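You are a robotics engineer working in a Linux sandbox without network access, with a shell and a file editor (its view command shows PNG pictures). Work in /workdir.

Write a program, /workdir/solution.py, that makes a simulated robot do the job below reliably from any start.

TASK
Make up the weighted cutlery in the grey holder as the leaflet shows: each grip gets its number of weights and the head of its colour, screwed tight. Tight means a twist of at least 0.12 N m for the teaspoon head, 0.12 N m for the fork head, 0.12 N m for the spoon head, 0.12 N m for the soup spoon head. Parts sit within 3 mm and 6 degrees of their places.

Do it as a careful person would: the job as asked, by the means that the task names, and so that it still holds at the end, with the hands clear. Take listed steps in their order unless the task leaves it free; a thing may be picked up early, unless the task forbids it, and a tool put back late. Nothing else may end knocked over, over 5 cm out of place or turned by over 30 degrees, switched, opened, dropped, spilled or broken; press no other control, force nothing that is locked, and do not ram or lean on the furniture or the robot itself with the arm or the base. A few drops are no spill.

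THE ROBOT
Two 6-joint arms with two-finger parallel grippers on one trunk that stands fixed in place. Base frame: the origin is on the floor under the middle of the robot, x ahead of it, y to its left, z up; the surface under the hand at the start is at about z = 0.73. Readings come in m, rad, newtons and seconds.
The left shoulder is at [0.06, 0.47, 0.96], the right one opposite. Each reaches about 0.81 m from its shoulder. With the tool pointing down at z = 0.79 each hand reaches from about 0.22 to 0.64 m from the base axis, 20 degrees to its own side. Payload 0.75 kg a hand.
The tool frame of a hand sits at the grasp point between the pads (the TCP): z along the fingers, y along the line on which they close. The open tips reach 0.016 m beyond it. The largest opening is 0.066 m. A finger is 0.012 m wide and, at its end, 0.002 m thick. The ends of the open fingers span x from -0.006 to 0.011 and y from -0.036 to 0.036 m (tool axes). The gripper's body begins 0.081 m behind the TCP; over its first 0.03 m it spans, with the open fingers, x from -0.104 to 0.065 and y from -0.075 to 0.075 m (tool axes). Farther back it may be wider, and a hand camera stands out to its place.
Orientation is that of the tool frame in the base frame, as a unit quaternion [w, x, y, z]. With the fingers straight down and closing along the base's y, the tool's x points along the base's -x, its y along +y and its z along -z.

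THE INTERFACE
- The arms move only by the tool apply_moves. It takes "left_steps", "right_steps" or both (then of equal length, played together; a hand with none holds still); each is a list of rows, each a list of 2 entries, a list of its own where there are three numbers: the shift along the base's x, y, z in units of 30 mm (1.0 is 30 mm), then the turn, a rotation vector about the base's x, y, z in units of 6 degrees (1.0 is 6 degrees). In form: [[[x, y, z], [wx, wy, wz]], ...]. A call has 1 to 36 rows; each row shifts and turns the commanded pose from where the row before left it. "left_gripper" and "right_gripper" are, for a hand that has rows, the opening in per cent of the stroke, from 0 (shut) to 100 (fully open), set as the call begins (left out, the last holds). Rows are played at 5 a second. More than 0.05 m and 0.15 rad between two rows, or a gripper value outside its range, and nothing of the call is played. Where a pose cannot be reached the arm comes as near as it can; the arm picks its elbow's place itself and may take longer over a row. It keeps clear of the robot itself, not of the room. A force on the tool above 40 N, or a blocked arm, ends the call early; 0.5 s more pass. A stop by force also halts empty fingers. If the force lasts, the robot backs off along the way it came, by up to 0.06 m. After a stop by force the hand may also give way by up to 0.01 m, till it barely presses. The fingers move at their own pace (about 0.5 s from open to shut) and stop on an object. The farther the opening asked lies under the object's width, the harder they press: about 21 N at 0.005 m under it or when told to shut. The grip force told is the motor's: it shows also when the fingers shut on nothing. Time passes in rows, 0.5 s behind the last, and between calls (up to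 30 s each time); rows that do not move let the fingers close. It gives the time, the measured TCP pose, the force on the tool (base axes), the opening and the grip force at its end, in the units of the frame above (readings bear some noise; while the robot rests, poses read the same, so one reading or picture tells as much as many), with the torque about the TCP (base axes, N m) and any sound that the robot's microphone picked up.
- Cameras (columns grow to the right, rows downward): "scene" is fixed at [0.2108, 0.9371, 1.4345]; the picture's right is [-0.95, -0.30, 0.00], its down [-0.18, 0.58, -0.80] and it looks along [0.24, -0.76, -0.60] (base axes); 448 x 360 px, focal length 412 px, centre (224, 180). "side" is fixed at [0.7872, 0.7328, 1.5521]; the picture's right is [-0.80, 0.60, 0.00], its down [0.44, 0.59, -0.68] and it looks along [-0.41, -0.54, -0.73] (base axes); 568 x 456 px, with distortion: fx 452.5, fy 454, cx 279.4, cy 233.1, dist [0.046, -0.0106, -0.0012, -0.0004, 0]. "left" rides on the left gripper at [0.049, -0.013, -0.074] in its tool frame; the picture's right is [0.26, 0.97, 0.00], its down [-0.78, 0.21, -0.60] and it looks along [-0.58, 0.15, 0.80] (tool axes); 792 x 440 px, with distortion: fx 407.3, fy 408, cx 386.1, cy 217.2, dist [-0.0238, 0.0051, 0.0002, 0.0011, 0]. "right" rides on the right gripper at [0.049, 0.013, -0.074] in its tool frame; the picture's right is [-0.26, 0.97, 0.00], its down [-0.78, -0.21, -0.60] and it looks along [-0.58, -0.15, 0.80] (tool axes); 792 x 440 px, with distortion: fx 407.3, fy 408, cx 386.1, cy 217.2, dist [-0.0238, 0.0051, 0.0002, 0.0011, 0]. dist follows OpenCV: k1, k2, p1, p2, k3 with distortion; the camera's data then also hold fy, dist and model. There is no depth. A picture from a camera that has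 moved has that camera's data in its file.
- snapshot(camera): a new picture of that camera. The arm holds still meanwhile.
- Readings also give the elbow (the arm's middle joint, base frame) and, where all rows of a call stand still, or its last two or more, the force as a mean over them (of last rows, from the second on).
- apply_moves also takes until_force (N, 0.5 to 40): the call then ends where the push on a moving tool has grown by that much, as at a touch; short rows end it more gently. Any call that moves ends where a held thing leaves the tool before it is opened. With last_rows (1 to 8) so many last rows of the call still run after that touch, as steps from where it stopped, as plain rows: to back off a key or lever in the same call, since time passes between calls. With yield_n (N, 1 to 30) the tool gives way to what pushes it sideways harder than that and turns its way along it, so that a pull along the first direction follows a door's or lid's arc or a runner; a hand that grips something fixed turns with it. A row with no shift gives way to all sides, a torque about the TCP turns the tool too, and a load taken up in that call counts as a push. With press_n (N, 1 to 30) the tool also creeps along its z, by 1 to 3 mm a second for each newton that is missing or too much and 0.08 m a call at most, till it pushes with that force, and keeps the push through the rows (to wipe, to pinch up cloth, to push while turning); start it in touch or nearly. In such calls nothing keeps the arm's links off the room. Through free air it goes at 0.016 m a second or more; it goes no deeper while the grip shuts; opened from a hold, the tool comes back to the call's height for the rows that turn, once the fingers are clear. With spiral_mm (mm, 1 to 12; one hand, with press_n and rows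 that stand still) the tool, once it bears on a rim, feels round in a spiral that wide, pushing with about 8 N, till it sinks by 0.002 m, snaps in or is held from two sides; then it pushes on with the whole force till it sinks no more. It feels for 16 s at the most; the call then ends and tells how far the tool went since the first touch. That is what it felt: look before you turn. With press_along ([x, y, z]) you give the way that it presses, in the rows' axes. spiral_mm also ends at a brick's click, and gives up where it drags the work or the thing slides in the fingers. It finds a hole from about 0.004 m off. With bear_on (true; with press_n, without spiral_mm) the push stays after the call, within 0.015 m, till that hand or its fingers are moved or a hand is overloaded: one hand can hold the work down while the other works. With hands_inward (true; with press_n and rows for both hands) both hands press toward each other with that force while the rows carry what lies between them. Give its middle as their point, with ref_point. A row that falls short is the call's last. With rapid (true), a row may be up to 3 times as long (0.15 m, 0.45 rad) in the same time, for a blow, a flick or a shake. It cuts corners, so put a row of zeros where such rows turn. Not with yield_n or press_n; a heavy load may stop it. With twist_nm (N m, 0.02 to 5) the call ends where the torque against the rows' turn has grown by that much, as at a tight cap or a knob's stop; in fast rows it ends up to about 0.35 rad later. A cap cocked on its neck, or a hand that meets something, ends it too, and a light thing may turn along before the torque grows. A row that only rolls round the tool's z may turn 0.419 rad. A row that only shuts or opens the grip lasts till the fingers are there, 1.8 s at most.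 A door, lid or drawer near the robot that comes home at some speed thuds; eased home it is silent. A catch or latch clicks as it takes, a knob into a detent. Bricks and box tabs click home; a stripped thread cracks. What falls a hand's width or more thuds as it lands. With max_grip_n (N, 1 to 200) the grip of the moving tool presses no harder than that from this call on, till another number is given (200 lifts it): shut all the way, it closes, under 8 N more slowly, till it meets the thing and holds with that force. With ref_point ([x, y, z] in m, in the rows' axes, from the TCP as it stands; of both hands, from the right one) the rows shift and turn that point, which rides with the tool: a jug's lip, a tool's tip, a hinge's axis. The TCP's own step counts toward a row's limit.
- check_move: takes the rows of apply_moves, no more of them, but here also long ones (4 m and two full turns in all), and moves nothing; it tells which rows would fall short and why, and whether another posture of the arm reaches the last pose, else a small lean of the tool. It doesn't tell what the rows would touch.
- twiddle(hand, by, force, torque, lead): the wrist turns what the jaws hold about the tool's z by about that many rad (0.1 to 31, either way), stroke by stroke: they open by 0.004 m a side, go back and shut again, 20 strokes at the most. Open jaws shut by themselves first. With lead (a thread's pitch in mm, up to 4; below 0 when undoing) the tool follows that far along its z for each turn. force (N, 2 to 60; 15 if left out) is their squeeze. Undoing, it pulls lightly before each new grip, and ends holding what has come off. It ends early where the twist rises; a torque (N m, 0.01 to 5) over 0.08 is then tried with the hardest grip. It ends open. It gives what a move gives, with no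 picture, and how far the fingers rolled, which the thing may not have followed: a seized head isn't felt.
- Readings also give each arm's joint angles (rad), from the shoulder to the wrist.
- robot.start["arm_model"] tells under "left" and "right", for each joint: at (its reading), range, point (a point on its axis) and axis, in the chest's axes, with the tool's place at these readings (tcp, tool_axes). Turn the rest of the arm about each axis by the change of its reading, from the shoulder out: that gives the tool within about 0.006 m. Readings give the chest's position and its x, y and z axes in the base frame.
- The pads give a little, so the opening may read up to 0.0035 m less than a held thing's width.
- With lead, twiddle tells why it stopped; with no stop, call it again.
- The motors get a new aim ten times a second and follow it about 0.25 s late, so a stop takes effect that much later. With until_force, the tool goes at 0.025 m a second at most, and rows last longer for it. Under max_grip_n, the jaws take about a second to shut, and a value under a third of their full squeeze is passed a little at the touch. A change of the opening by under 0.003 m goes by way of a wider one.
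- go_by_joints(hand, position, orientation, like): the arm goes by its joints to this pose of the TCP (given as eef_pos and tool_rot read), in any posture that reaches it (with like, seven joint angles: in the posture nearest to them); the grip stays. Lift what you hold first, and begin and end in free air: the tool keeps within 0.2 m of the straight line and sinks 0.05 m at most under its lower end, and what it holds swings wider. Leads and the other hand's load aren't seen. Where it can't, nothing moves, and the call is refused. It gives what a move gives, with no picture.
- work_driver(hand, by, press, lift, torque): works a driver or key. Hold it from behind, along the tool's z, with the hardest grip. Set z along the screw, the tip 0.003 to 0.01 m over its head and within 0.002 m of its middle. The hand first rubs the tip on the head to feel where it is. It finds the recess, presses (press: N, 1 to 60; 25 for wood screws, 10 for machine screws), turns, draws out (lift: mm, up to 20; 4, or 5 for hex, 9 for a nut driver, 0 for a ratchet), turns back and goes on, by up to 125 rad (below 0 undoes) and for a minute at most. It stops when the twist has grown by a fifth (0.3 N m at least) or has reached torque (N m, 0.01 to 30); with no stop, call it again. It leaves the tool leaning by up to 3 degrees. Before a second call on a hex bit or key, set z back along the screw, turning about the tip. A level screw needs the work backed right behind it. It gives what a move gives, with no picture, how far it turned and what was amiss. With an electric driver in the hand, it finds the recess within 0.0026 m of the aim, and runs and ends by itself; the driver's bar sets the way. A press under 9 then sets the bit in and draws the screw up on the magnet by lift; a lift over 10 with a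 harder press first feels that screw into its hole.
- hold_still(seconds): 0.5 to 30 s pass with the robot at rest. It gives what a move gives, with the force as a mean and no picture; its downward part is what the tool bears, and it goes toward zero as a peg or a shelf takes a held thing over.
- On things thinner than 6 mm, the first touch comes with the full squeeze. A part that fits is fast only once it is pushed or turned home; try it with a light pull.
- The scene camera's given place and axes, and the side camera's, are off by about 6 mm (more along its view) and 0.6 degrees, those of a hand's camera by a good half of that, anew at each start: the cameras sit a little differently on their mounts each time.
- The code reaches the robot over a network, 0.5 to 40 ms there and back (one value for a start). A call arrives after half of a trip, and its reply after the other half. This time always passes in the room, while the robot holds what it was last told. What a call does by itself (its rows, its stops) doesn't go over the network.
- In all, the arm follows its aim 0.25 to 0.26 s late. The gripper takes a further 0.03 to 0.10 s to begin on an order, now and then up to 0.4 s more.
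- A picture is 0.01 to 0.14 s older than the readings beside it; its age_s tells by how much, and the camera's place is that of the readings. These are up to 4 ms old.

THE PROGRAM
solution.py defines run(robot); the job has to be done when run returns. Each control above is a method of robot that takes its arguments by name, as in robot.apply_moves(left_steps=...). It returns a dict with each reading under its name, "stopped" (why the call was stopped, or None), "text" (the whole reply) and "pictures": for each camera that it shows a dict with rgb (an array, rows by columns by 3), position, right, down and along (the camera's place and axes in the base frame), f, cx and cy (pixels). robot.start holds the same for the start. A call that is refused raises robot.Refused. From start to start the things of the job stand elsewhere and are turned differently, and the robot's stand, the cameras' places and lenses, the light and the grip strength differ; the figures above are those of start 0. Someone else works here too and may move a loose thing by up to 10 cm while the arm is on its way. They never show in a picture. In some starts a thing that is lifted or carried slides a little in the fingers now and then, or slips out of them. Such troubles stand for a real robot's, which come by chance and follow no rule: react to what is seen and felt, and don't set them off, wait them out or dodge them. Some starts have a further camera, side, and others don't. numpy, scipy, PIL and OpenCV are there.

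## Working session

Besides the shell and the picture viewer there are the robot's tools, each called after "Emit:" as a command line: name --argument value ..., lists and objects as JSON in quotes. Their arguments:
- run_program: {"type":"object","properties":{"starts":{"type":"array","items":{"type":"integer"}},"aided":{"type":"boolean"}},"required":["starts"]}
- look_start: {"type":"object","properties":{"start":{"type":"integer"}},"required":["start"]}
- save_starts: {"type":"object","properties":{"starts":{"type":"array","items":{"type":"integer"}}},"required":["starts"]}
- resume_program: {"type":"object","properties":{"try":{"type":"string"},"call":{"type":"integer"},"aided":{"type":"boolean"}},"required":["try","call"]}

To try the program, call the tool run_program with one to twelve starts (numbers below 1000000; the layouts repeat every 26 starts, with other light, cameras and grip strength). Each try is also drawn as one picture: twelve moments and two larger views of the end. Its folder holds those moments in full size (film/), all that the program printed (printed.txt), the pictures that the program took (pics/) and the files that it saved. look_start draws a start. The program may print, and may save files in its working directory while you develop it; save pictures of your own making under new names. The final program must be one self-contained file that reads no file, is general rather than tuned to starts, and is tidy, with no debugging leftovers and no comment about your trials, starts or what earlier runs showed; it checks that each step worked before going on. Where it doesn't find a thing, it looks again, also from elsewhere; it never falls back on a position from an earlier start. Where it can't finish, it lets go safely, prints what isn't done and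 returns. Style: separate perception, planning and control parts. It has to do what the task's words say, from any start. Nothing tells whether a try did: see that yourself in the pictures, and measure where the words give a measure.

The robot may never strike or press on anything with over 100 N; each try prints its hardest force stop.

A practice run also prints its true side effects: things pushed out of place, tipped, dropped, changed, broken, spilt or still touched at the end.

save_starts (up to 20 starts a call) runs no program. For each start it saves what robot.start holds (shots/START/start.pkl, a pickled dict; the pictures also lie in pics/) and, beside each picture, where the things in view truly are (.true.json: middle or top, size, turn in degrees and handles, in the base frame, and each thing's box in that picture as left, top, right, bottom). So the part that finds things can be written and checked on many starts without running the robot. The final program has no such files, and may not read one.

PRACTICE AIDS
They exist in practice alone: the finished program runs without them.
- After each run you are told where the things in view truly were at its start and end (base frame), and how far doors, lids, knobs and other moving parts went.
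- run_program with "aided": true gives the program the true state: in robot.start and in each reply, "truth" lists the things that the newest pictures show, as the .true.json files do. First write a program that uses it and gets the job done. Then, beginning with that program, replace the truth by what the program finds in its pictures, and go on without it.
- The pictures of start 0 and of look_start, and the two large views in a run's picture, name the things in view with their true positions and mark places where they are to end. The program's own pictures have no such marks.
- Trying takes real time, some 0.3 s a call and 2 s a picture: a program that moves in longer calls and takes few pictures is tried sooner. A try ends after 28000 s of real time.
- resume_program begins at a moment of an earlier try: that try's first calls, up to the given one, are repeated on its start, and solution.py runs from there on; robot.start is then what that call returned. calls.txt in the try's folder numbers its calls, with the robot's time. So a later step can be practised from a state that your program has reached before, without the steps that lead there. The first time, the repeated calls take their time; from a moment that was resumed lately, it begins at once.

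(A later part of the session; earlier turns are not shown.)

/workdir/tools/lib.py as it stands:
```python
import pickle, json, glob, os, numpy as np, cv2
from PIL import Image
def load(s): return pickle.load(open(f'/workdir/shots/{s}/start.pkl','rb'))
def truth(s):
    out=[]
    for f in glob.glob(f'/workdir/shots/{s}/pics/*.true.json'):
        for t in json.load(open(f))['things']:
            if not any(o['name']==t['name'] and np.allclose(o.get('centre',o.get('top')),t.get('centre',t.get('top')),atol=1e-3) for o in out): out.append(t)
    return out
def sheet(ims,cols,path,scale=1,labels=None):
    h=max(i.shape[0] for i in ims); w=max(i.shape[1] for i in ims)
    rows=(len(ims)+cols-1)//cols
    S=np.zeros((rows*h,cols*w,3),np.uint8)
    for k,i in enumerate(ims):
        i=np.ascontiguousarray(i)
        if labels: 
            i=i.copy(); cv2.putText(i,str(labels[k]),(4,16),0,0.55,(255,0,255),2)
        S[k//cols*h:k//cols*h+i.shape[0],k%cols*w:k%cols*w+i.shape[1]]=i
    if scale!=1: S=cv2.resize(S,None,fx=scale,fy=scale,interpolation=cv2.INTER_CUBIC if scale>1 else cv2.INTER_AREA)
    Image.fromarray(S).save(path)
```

View /workdir/tmp/s0_scene.png

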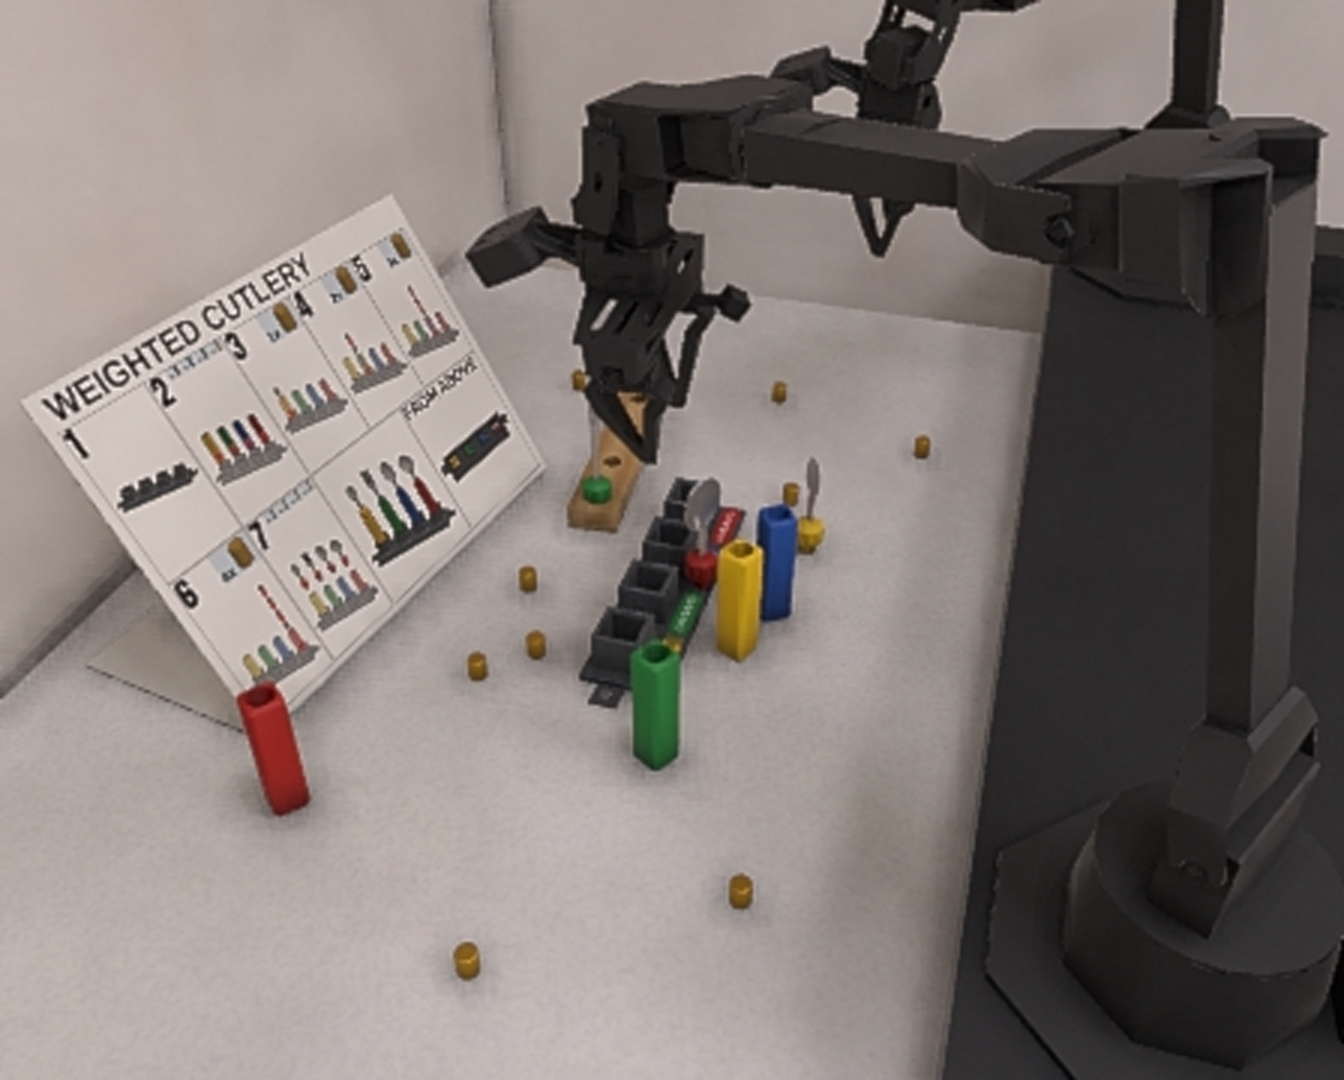

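View /workdir/tmp/s0_side.png

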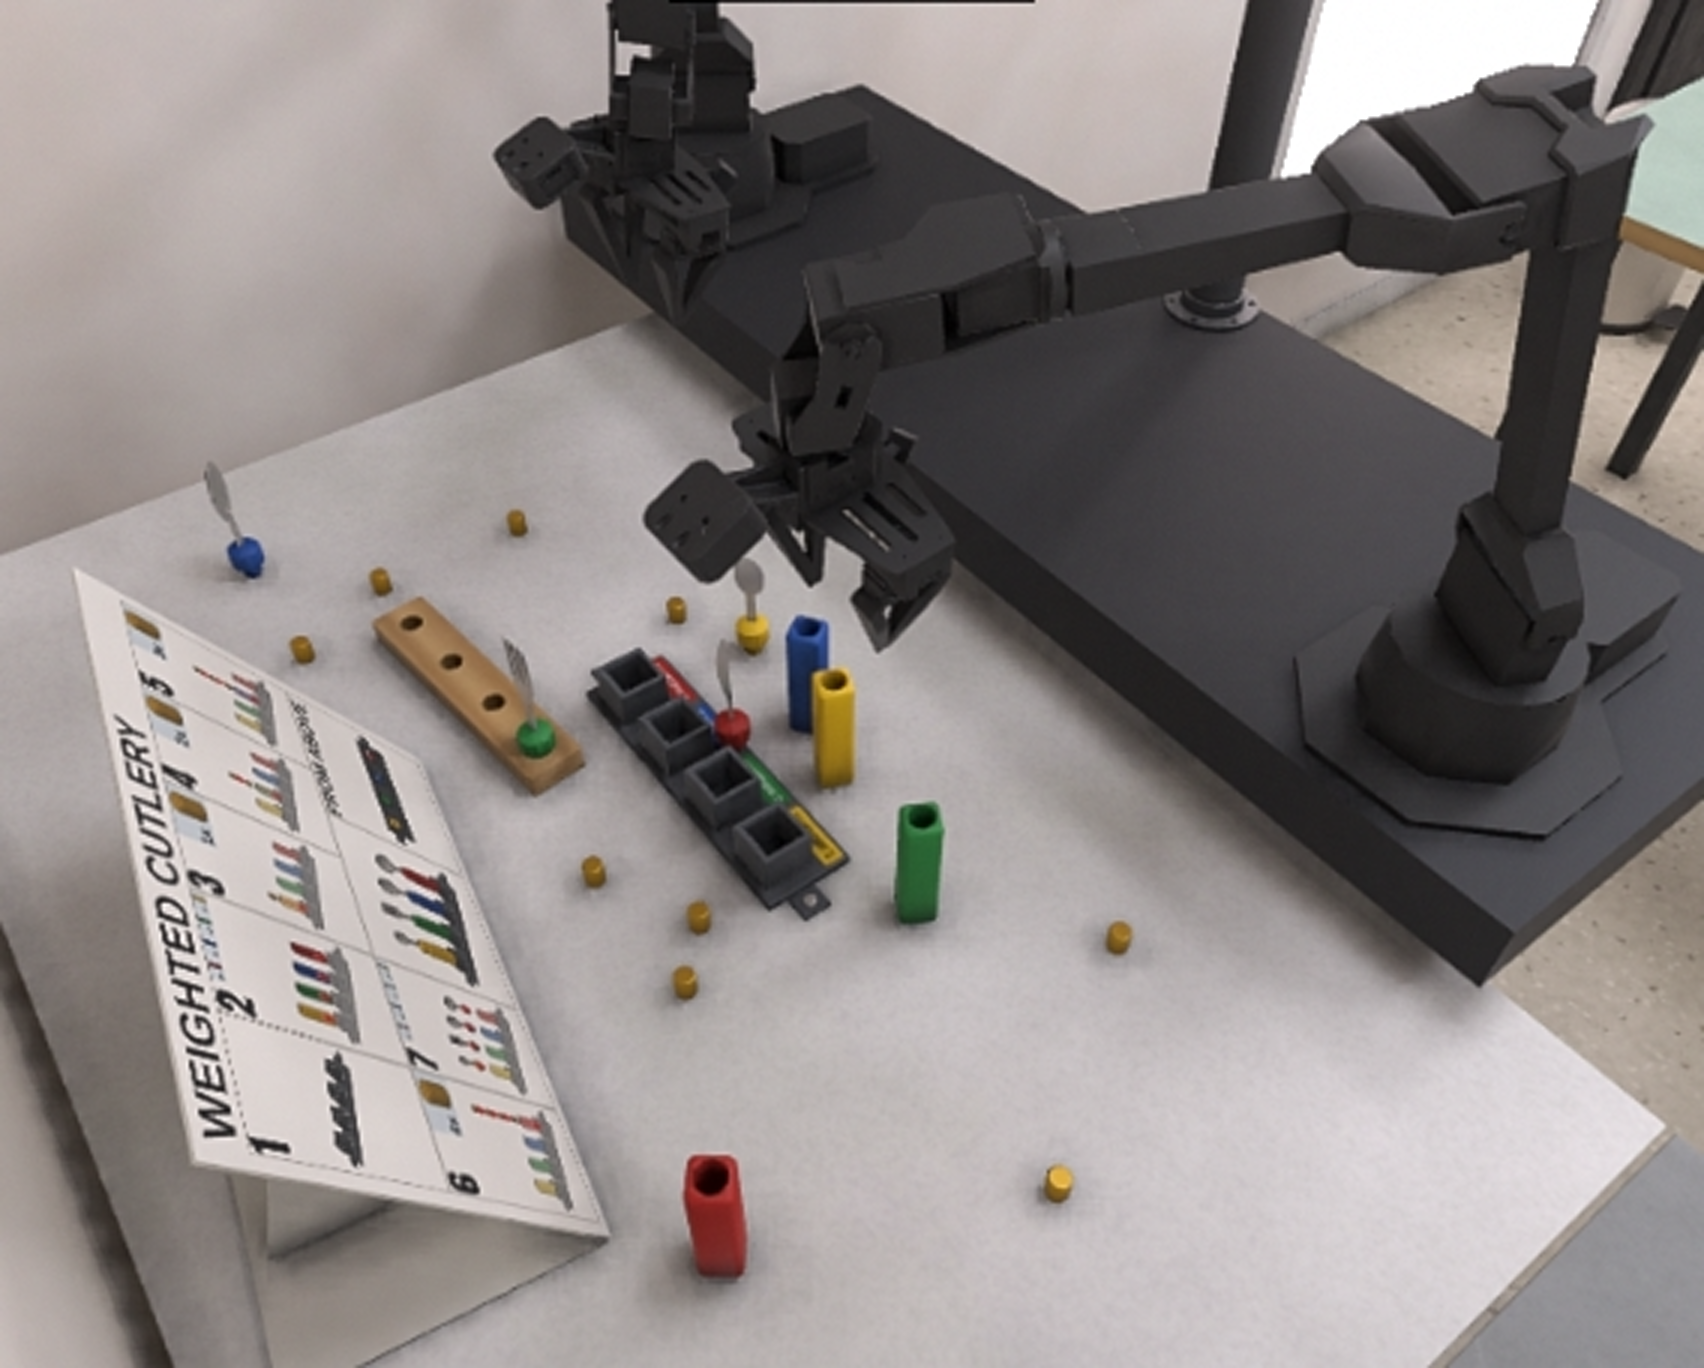

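View /workdir/tmp/s0_left.png

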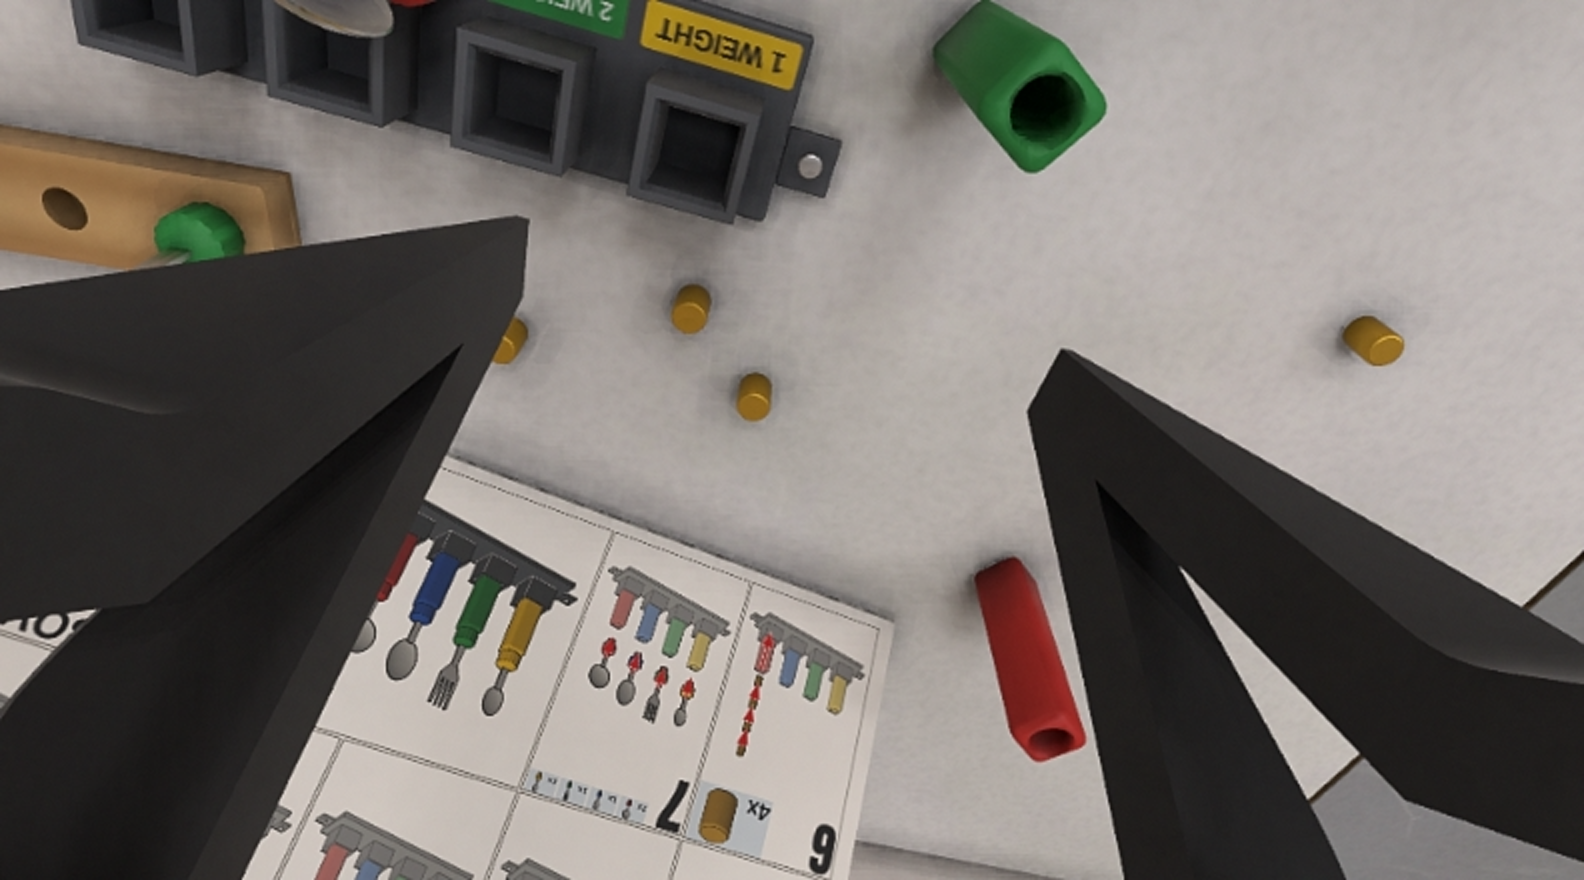

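View /workdir/tmp/s0_right.png

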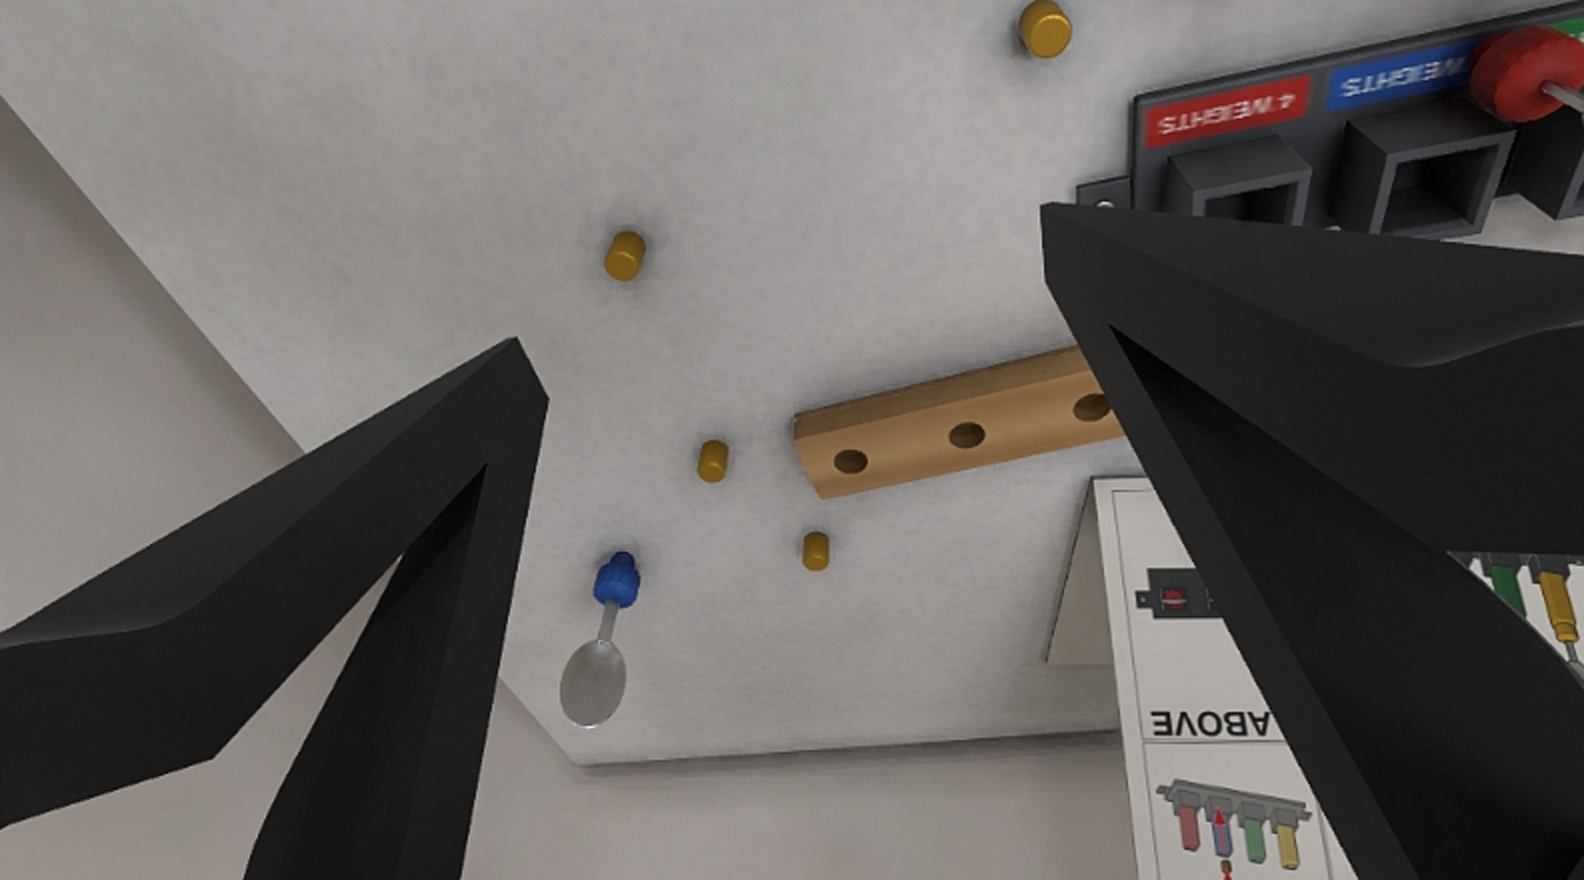

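```bash
cd /workdir; python3 -c "
import sys; sys.path.insert(0,'tools')
from lib import *
for k in range(0,26,9):
    S=list(range(k,min(26,k+9)))
    sheet([load(s)['pictures']['side']['rgb'] for s in S],3,f'tmp/side{k}.png',1,S)
for k in range(0,26,13):
    S=list(range(k,min(26,k+13)))
    sheet([load(s)['pictures']['scene']['rgb'] for s in S],4,f'tmp/scene{k}.png',1,S)
for s in range(26):
    d=load(s); T=truth(s)
    print(s,d['pictures']['scene']['position'],d['pictures']['side']['position'],[ (t['name'][:4],t['centre'],t['tilt']) for t in T if 'head' in t['name'] or t['tilt']!=0])
"
```

```text
0 [0.2108 0.9371 1.4345] [0.7872 0.7328 1.5521] [('teas', [0.356, 0.03, 0.781], 0), ('fork', [0.561, 0.035, 0.799], 0)]
1 [0.1418 0.1372 1.8101] [ 0.8377 -0.5431  1.6156] [('teas', [0.398, -0.187, 0.781], 0), ('fork', [0.634, -0.252, 0.799], 0)]
2 [ 0.3078 -0.6012  1.6851] [0.1275 0.469  1.685 ] [('teas', [0.517, -0.211, 0.781], 0), ('fork', [0.591, -0.143, 0.799], 0)]
3 [0.3463 0.5963 1.6313] [ 0.1947 -0.4709  1.6315] [('teas', [0.358, -0.133, 0.781], 0), ('fork', [0.594, -0.136, 0.799], 0)]
4 [0.0235 0.8555 1.393 ] [ 0.7699 -0.5677  1.5754] [('teas', [0.606, 0.074, 0.781], 0), ('fork', [0.59, -0.094, 0.799], 0)]
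5 [0.2117 0.2784 1.7959] [0.1311 1.0114 1.6799] [('teas', [0.666, 0.048, 0.781], 0), ('fork', [0.524, -0.221, 0.799], 0)]
6 [0.109  0.7508 1.4024] [0.6973 0.5146 1.6719] [('teas', [0.389, 0.028, 0.781], 0), ('fork', [0.527, -0.186, 0.799], 0)]
7 [0.1155 0.7532 1.4684] [-0.0941  1.3373  1.8894] [('teas', [0.657, -0.282, 0.781], 0), ('fork', [0.578, -0.179, 0.799], 0)]
8 [0.0407 0.4214 1.8558] [8.0000e-04 9.6710e-01 1.4277e+00] [('teas', [0.345, 0.098, 0.744], 90), ('fork', [0.569, -0.062, 0.799], 0)]
9 [0.3086 0.706  1.5423] [0.7674 1.3422 1.8972] [('teas', [0.744, -0.303, 0.781], 0), ('fork', [0.61, -0.152, 0.799], 0)]
10 [0.1433 0.2622 1.7304] [0.3578 0.7746 1.467 ] [('teas', [0.53, -0.289, 0.781], 0), ('fork', [0.587, -0.043, 0.799], 0)]
11 [0.1043 0.8902 1.1934] [ 0.7939 -0.4487  1.7133] [('teas', [0.565, -0.413, 0.781], 0), ('fork', [0.562, -0.121, 0.799], 0)]
12 [0.0695 0.7458 1.3503] [ 0.7582 -0.3137  1.613 ] [('teas', [0.365, -0.313, 0.781], 0), ('fork', [0.535, -0.098, 0.799], 0)]
13 [ 0.4352 -0.5327  1.5559] [0.134  0.7389 1.4156] [('teas', [0.63, 0.048, 0.781], 0), ('fork', [0.545, -0.122, 0.799], 0)]
14 [0.1188 0.8993 1.4751] [0.7157 0.7951 1.5536] [('teas', [0.422, -0.159, 0.781], 0), ('fork', [0.514, -0.184, 0.799], 0)]
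15 [0.1586 0.7278 1.3809] [0.8024 0.733  1.3808] [('teas', [0.382, -0.117, 0.781], 0), ('fork', [0.48, -0.28, 0.799], 0)]
16 [0.0875 0.6945 1.5314] [0.809  0.4472 1.6426] [('teas', [0.461, -0.304, 0.781], 0), ('fork', [0.563, -0.164, 0.799], 0)]
17 [ 0.7481 -0.4059  1.5303] [-0.364   1.1711  2.0305] [('teas', [0.466, -0.113, 0.781], 0), ('fork', [0.55, -0.117, 0.799], 0)]
18 [0.5975 0.975  1.058 ] [0.0253 0.5357 1.6464] [('teas', [0.451, 0.021, 0.781], 0), ('fork', [0.598, -0.133, 0.799], 0)]
19 [0.2811 0.9232 1.1288] [0.144  0.5967 1.616 ] [('teas', [0.388, -0.113, 0.781], 0), ('fork', [0.563, -0.242, 0.799], 0)]
20 [0.5165 0.0459 2.2196] [ 0.1139 -0.5845  1.6085] [('teas', [0.597, -0.418, 0.781], 0), ('fork', [0.589, -0.169, 0.799], 0)]
21 [0.0929 0.704  1.6029] [0.7615 1.0633 1.7354] [('teas', [0.329, -0.176, 0.781], 0), ('fork', [0.483, -0.122, 0.799], 0)]
22 [0.0989 1.0163 1.2707] [ 0.1445 -0.5373  1.5877] [('teas', [0.662, -0.296, 0.781], 0), ('fork', [0.563, -0.115, 0.799], 0)]
23 [0.5392 1.0424 1.0815] [-0.0694  0.7425  1.4347] [('teas', [0.3, -0.155, 0.781], 0), ('fork', [0.641, -0.092, 0.799], 0), ('spoo', [0.495, -0.259, 0.741], 96)]
24 [0.2076 0.585  1.5416] [0.8673 0.4415 1.5418] [('teas', [0.625, 0.058, 0.781], 0), ('fork', [0.59, -0.111, 0.799], 0)]
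25 [0.1023 0.2247 1.798 ] [0.8009 0.7417 1.4282] [('teas', [0.383, -0.243, 0.781], 0), ('fork', [0.556, -0.194, 0.799], 0)]
```

View /workdir/tmp/side0.png

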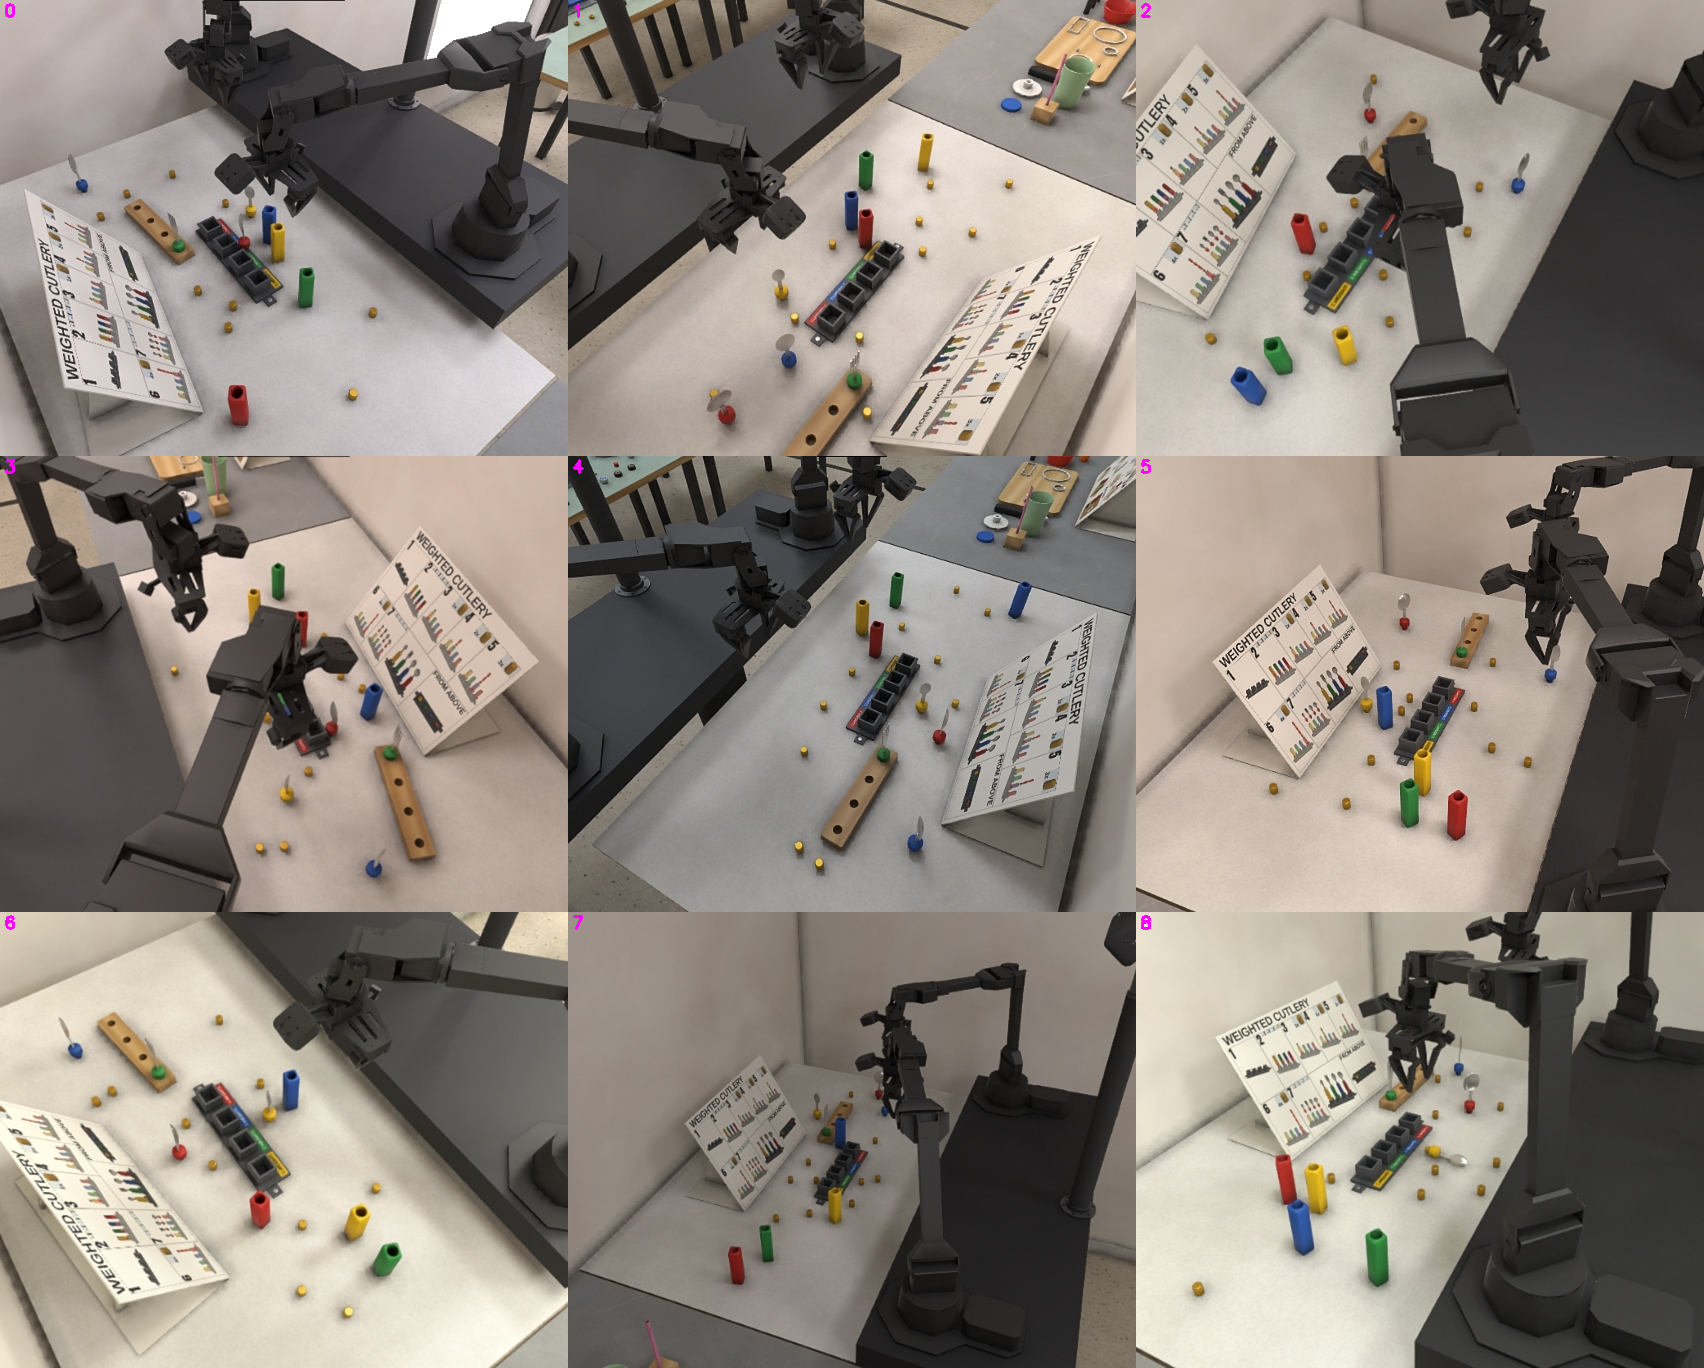

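View /workdir/tmp/side9.png

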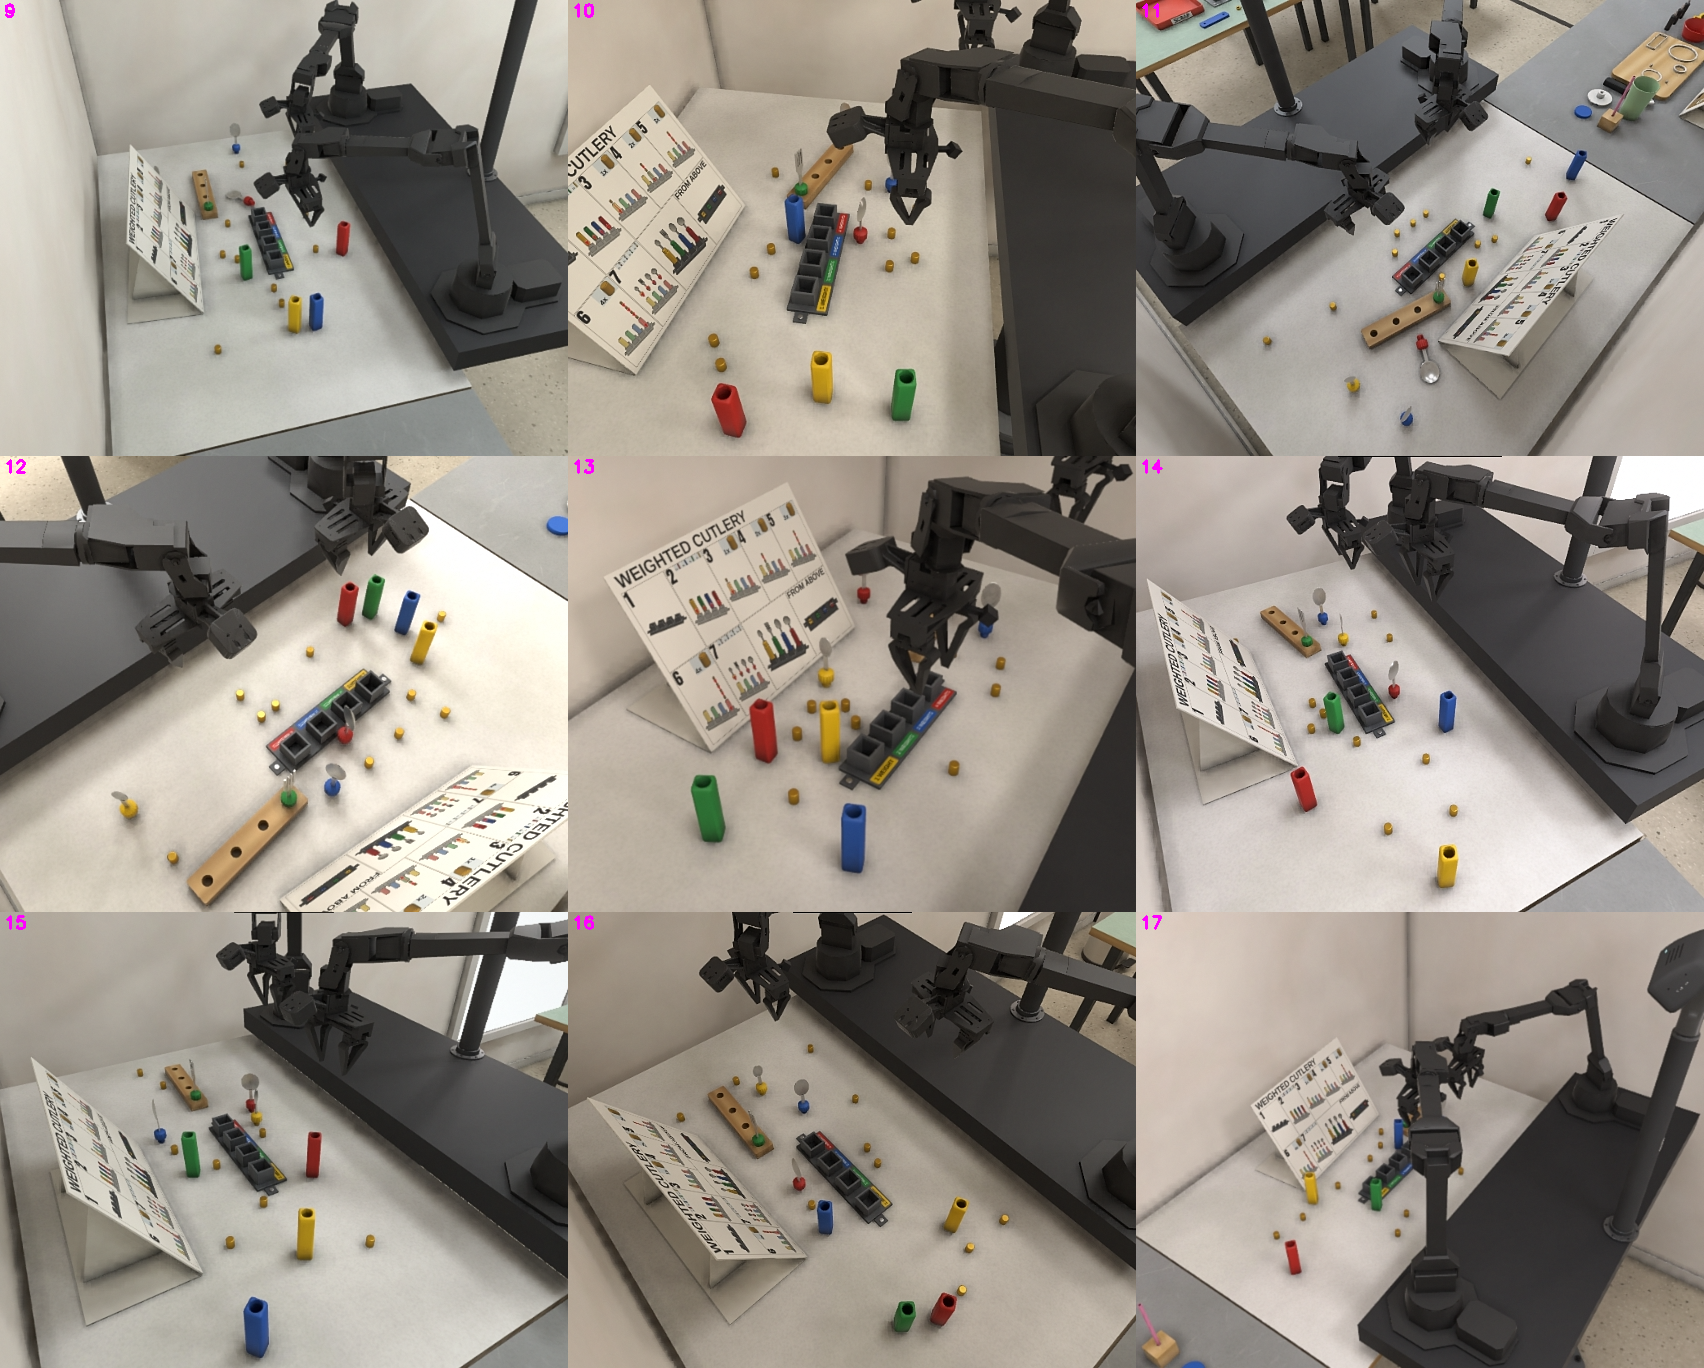

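View /workdir/tmp/side18.png

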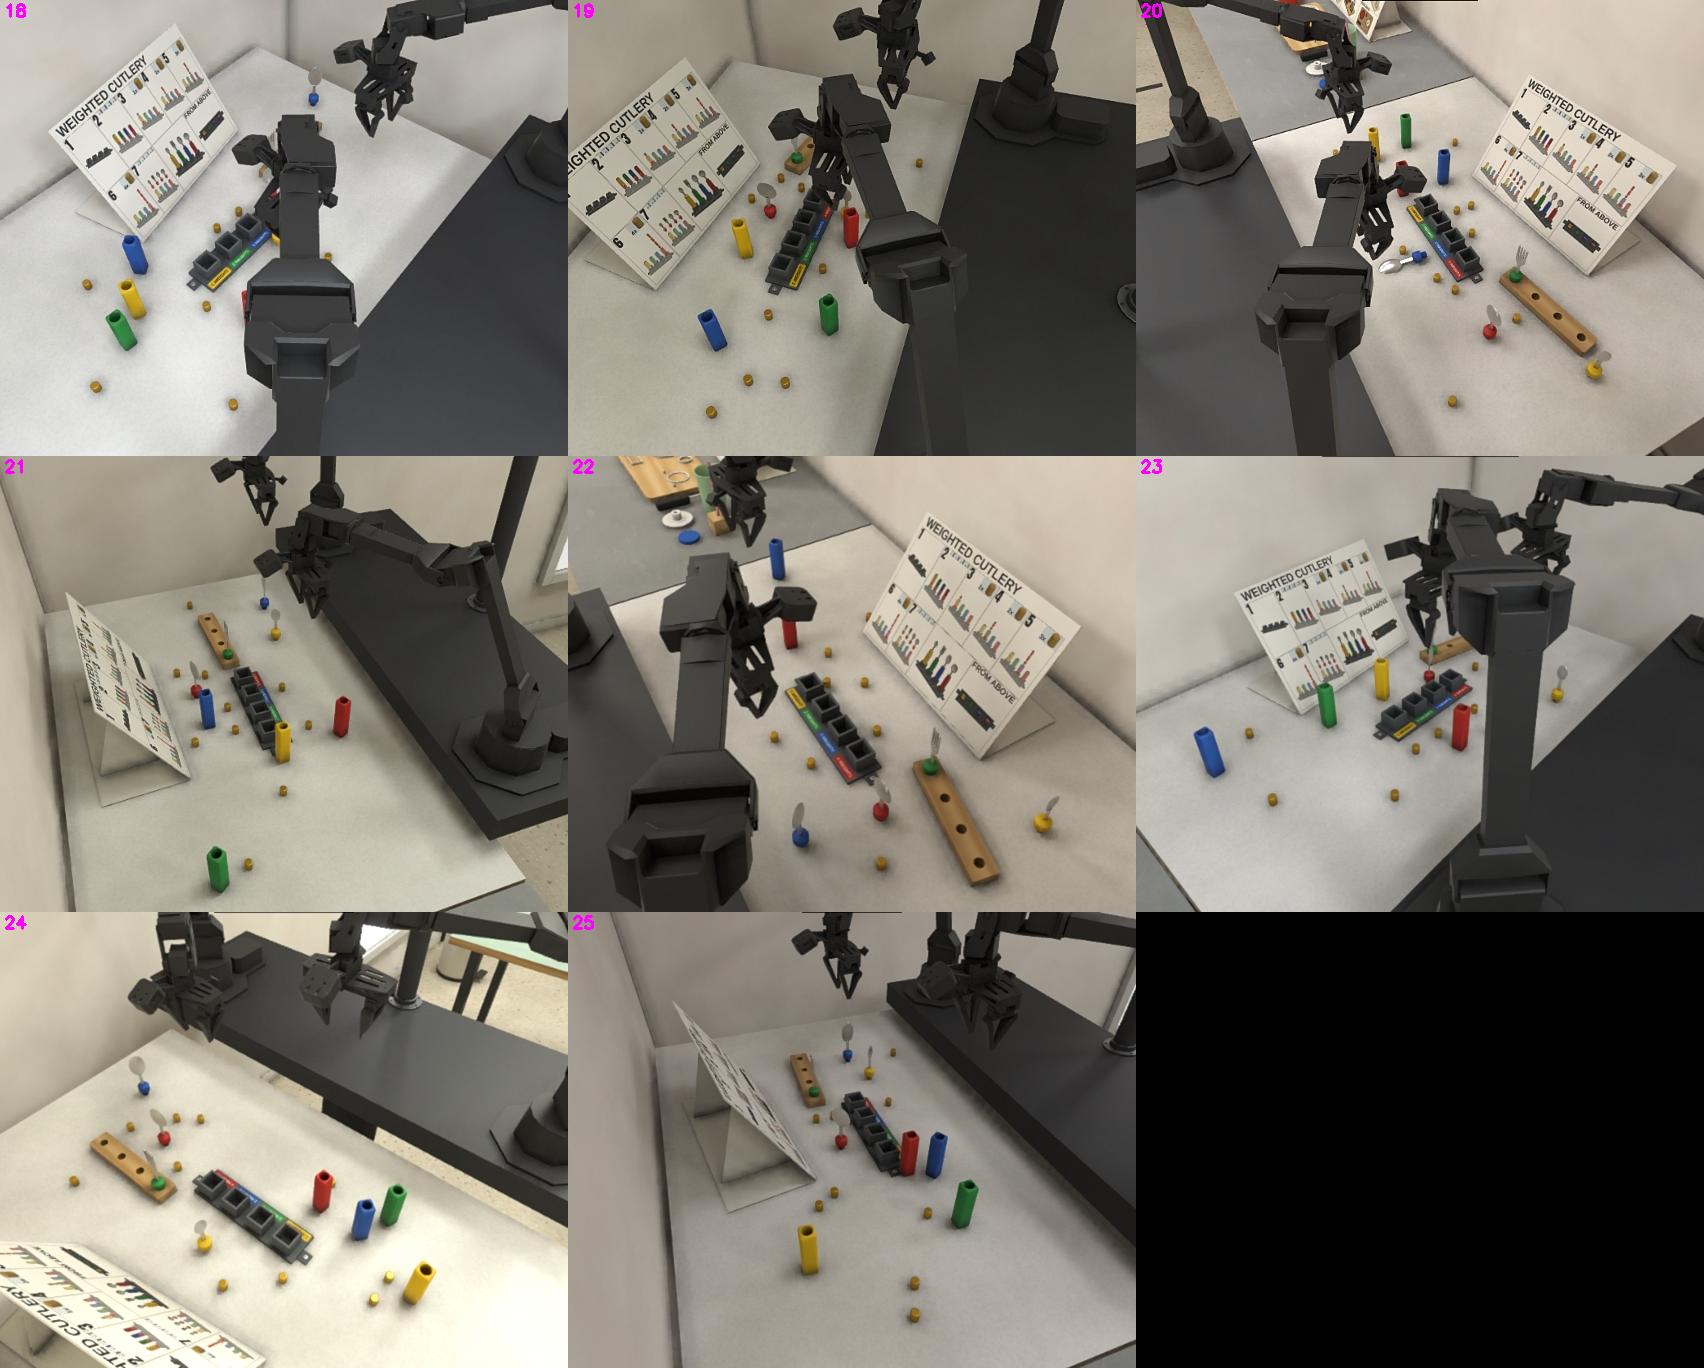

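```bash
cd /workdir
cat > tools/exp_head.py <<'E'
import numpy as np, pickle, time
from scipy.spatial.transform import Rotation as Ro
LOG=[]
def quatR(q): return Ro.from_quat([q[1],q[2],q[3],q[0]]).as_matrix()
DOWN=np.diag([-1.,1,-1])
def Rz(a): return Ro.from_rotvec([0,0,a]).as_matrix()
def Ry(a): return Ro.from_rotvec([0,a,0]).as_matrix()
def Rx(a): return Ro.from_rotvec([a,0,0]).as_matrix()
D=np.pi/180
class X:
    def __init__(s,robot):
        s.r=robot; s.last=robot.start
        s.cmd={h:(np.array(s.last[h+'_eef_pos']),quatR(s.last[h+'_tool_rot'])) for h in('left','right')}
        s.rec('start',robot.start)
    def rec(s,tag,r):
        s.last={**s.last,**r}
        d={k:v for k,v in s.last.items() if k not in('pictures','truth')}
        d['truth']=r.get('truth'); d['pictures']={c:{k:v for k,v in p.items()} for c,p in r.get('pictures',{}).items()}
        d['tag']=tag; d['cmd']={h:(p.copy(),R.copy()) for h,(p,R) in s.cmd.items()}
        LOG.append(d); return r
    def pose(s,h): return np.array(s.last[h+'_eef_pos']),quatR(s.last[h+'_tool_rot'])
    def show(s,h,tag=''):
        p,R=s.pose(h); cp,cR=s.cmd[h]
        print(tag,h,'t',s.last['time'],'p',p,'err',np.round((p-cp)*1000,1),'rot',np.round(Ro.from_matrix(R@cR.T).as_rotvec()/D,2),'F',s.last[h+'_force'],'T',s.last[h+'_torque'],'w',s.last[h+'_grip_width'],s.last[h+'_grip_force'],s.last['stopped'])
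    def go(s,h,p=None,R=None,step=0.03,rstep=0.12,tail=0,tag='',**kw):
        p0,R0=s.cmd[h]; p=p0 if p is None else np.array(p,float); R=R0 if R is None else R
        w=Ro.from_matrix(R@R0.T).as_rotvec()
        n=max(1,int(np.ceil(np.linalg.norm(p-p0)/step)),int(np.ceil(np.linalg.norm(w)/rstep)))
        rows=[[list((p-p0)/n/0.03),list(w/n/(6*D))]]*n+[[[0,0,0],[0,0,0]]]*tail
        if 'grip' in kw: kw[h+'_gripper']=kw.pop('grip')
        s.cmd[h]=(p,R)
        for i in range(0,len(rows),36):
            r=s.rec(tag,s.r.apply_moves(**{h+'_steps':rows[i:i+36]},**kw))
        s.show(h,tag); return r
    def snap(s,c,tag='snap'): return s.rec(tag,s.r.snapshot(camera=c))
    def save(s): pickle.dump(LOG,open('log.pkl','wb'))
E
cat tools/exp_head.py - > solution.py <<'E'
def run(robot):
    x=X(robot)
    print([a for a in dir(robot) if not a.startswith('_')])
    try:
        r=x.go('left',tag='zero'); print(r['text']); print(r['pictures'].keys(), r.keys())
        x.go('left',tag='zero'); x.go('left',tag='zero')
        x.go('right',[0.33,-0.4,1.0])
        r=x.snap('left'); print(r['text'])
        for k in range(8):
            x.go('left',x.cmd['left'][0]+[0,-0.001,0],tag='y-1')
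        for k in range(8):
            x.go('left',x.cmd['left'][0]+[0.001,0,0],tag='x+1')
        for k in range(8):
            x.go('left',x.cmd['left'][0]+[0,0,-0.001],tag='z-1')
        for k in range(8):
            x.go('left',x.cmd['left'][0]+[0,0,0.002],tag='z+2')
        for p,yaw,pitch in [((0.43,0.15,0.98),0,0),((0.43,0.15,0.98),0,20),((0.47,0.15,0.93),0,30),((0.43,0.15,0.98),-40,10),((0.43,0.1,0.98),40,10),((0.48,0.05,0.98),90,10),((0.48,0.25,0.98),-90,10),((0.35,0.1,1.1),0,10),((0.5,0.1,1.05),0,30),((0.46,0.2,0.9),0,0),((0.33,0.3,0.95),-20,-20)]:
            x.go('left',p,Rz(yaw*D)@Ry(pitch*D)@DOWN,tag='view',tail=2)
            x.snap('left')
        x.snap('side')
    finally:
        x.save()
E
```

```text
(no output)
```

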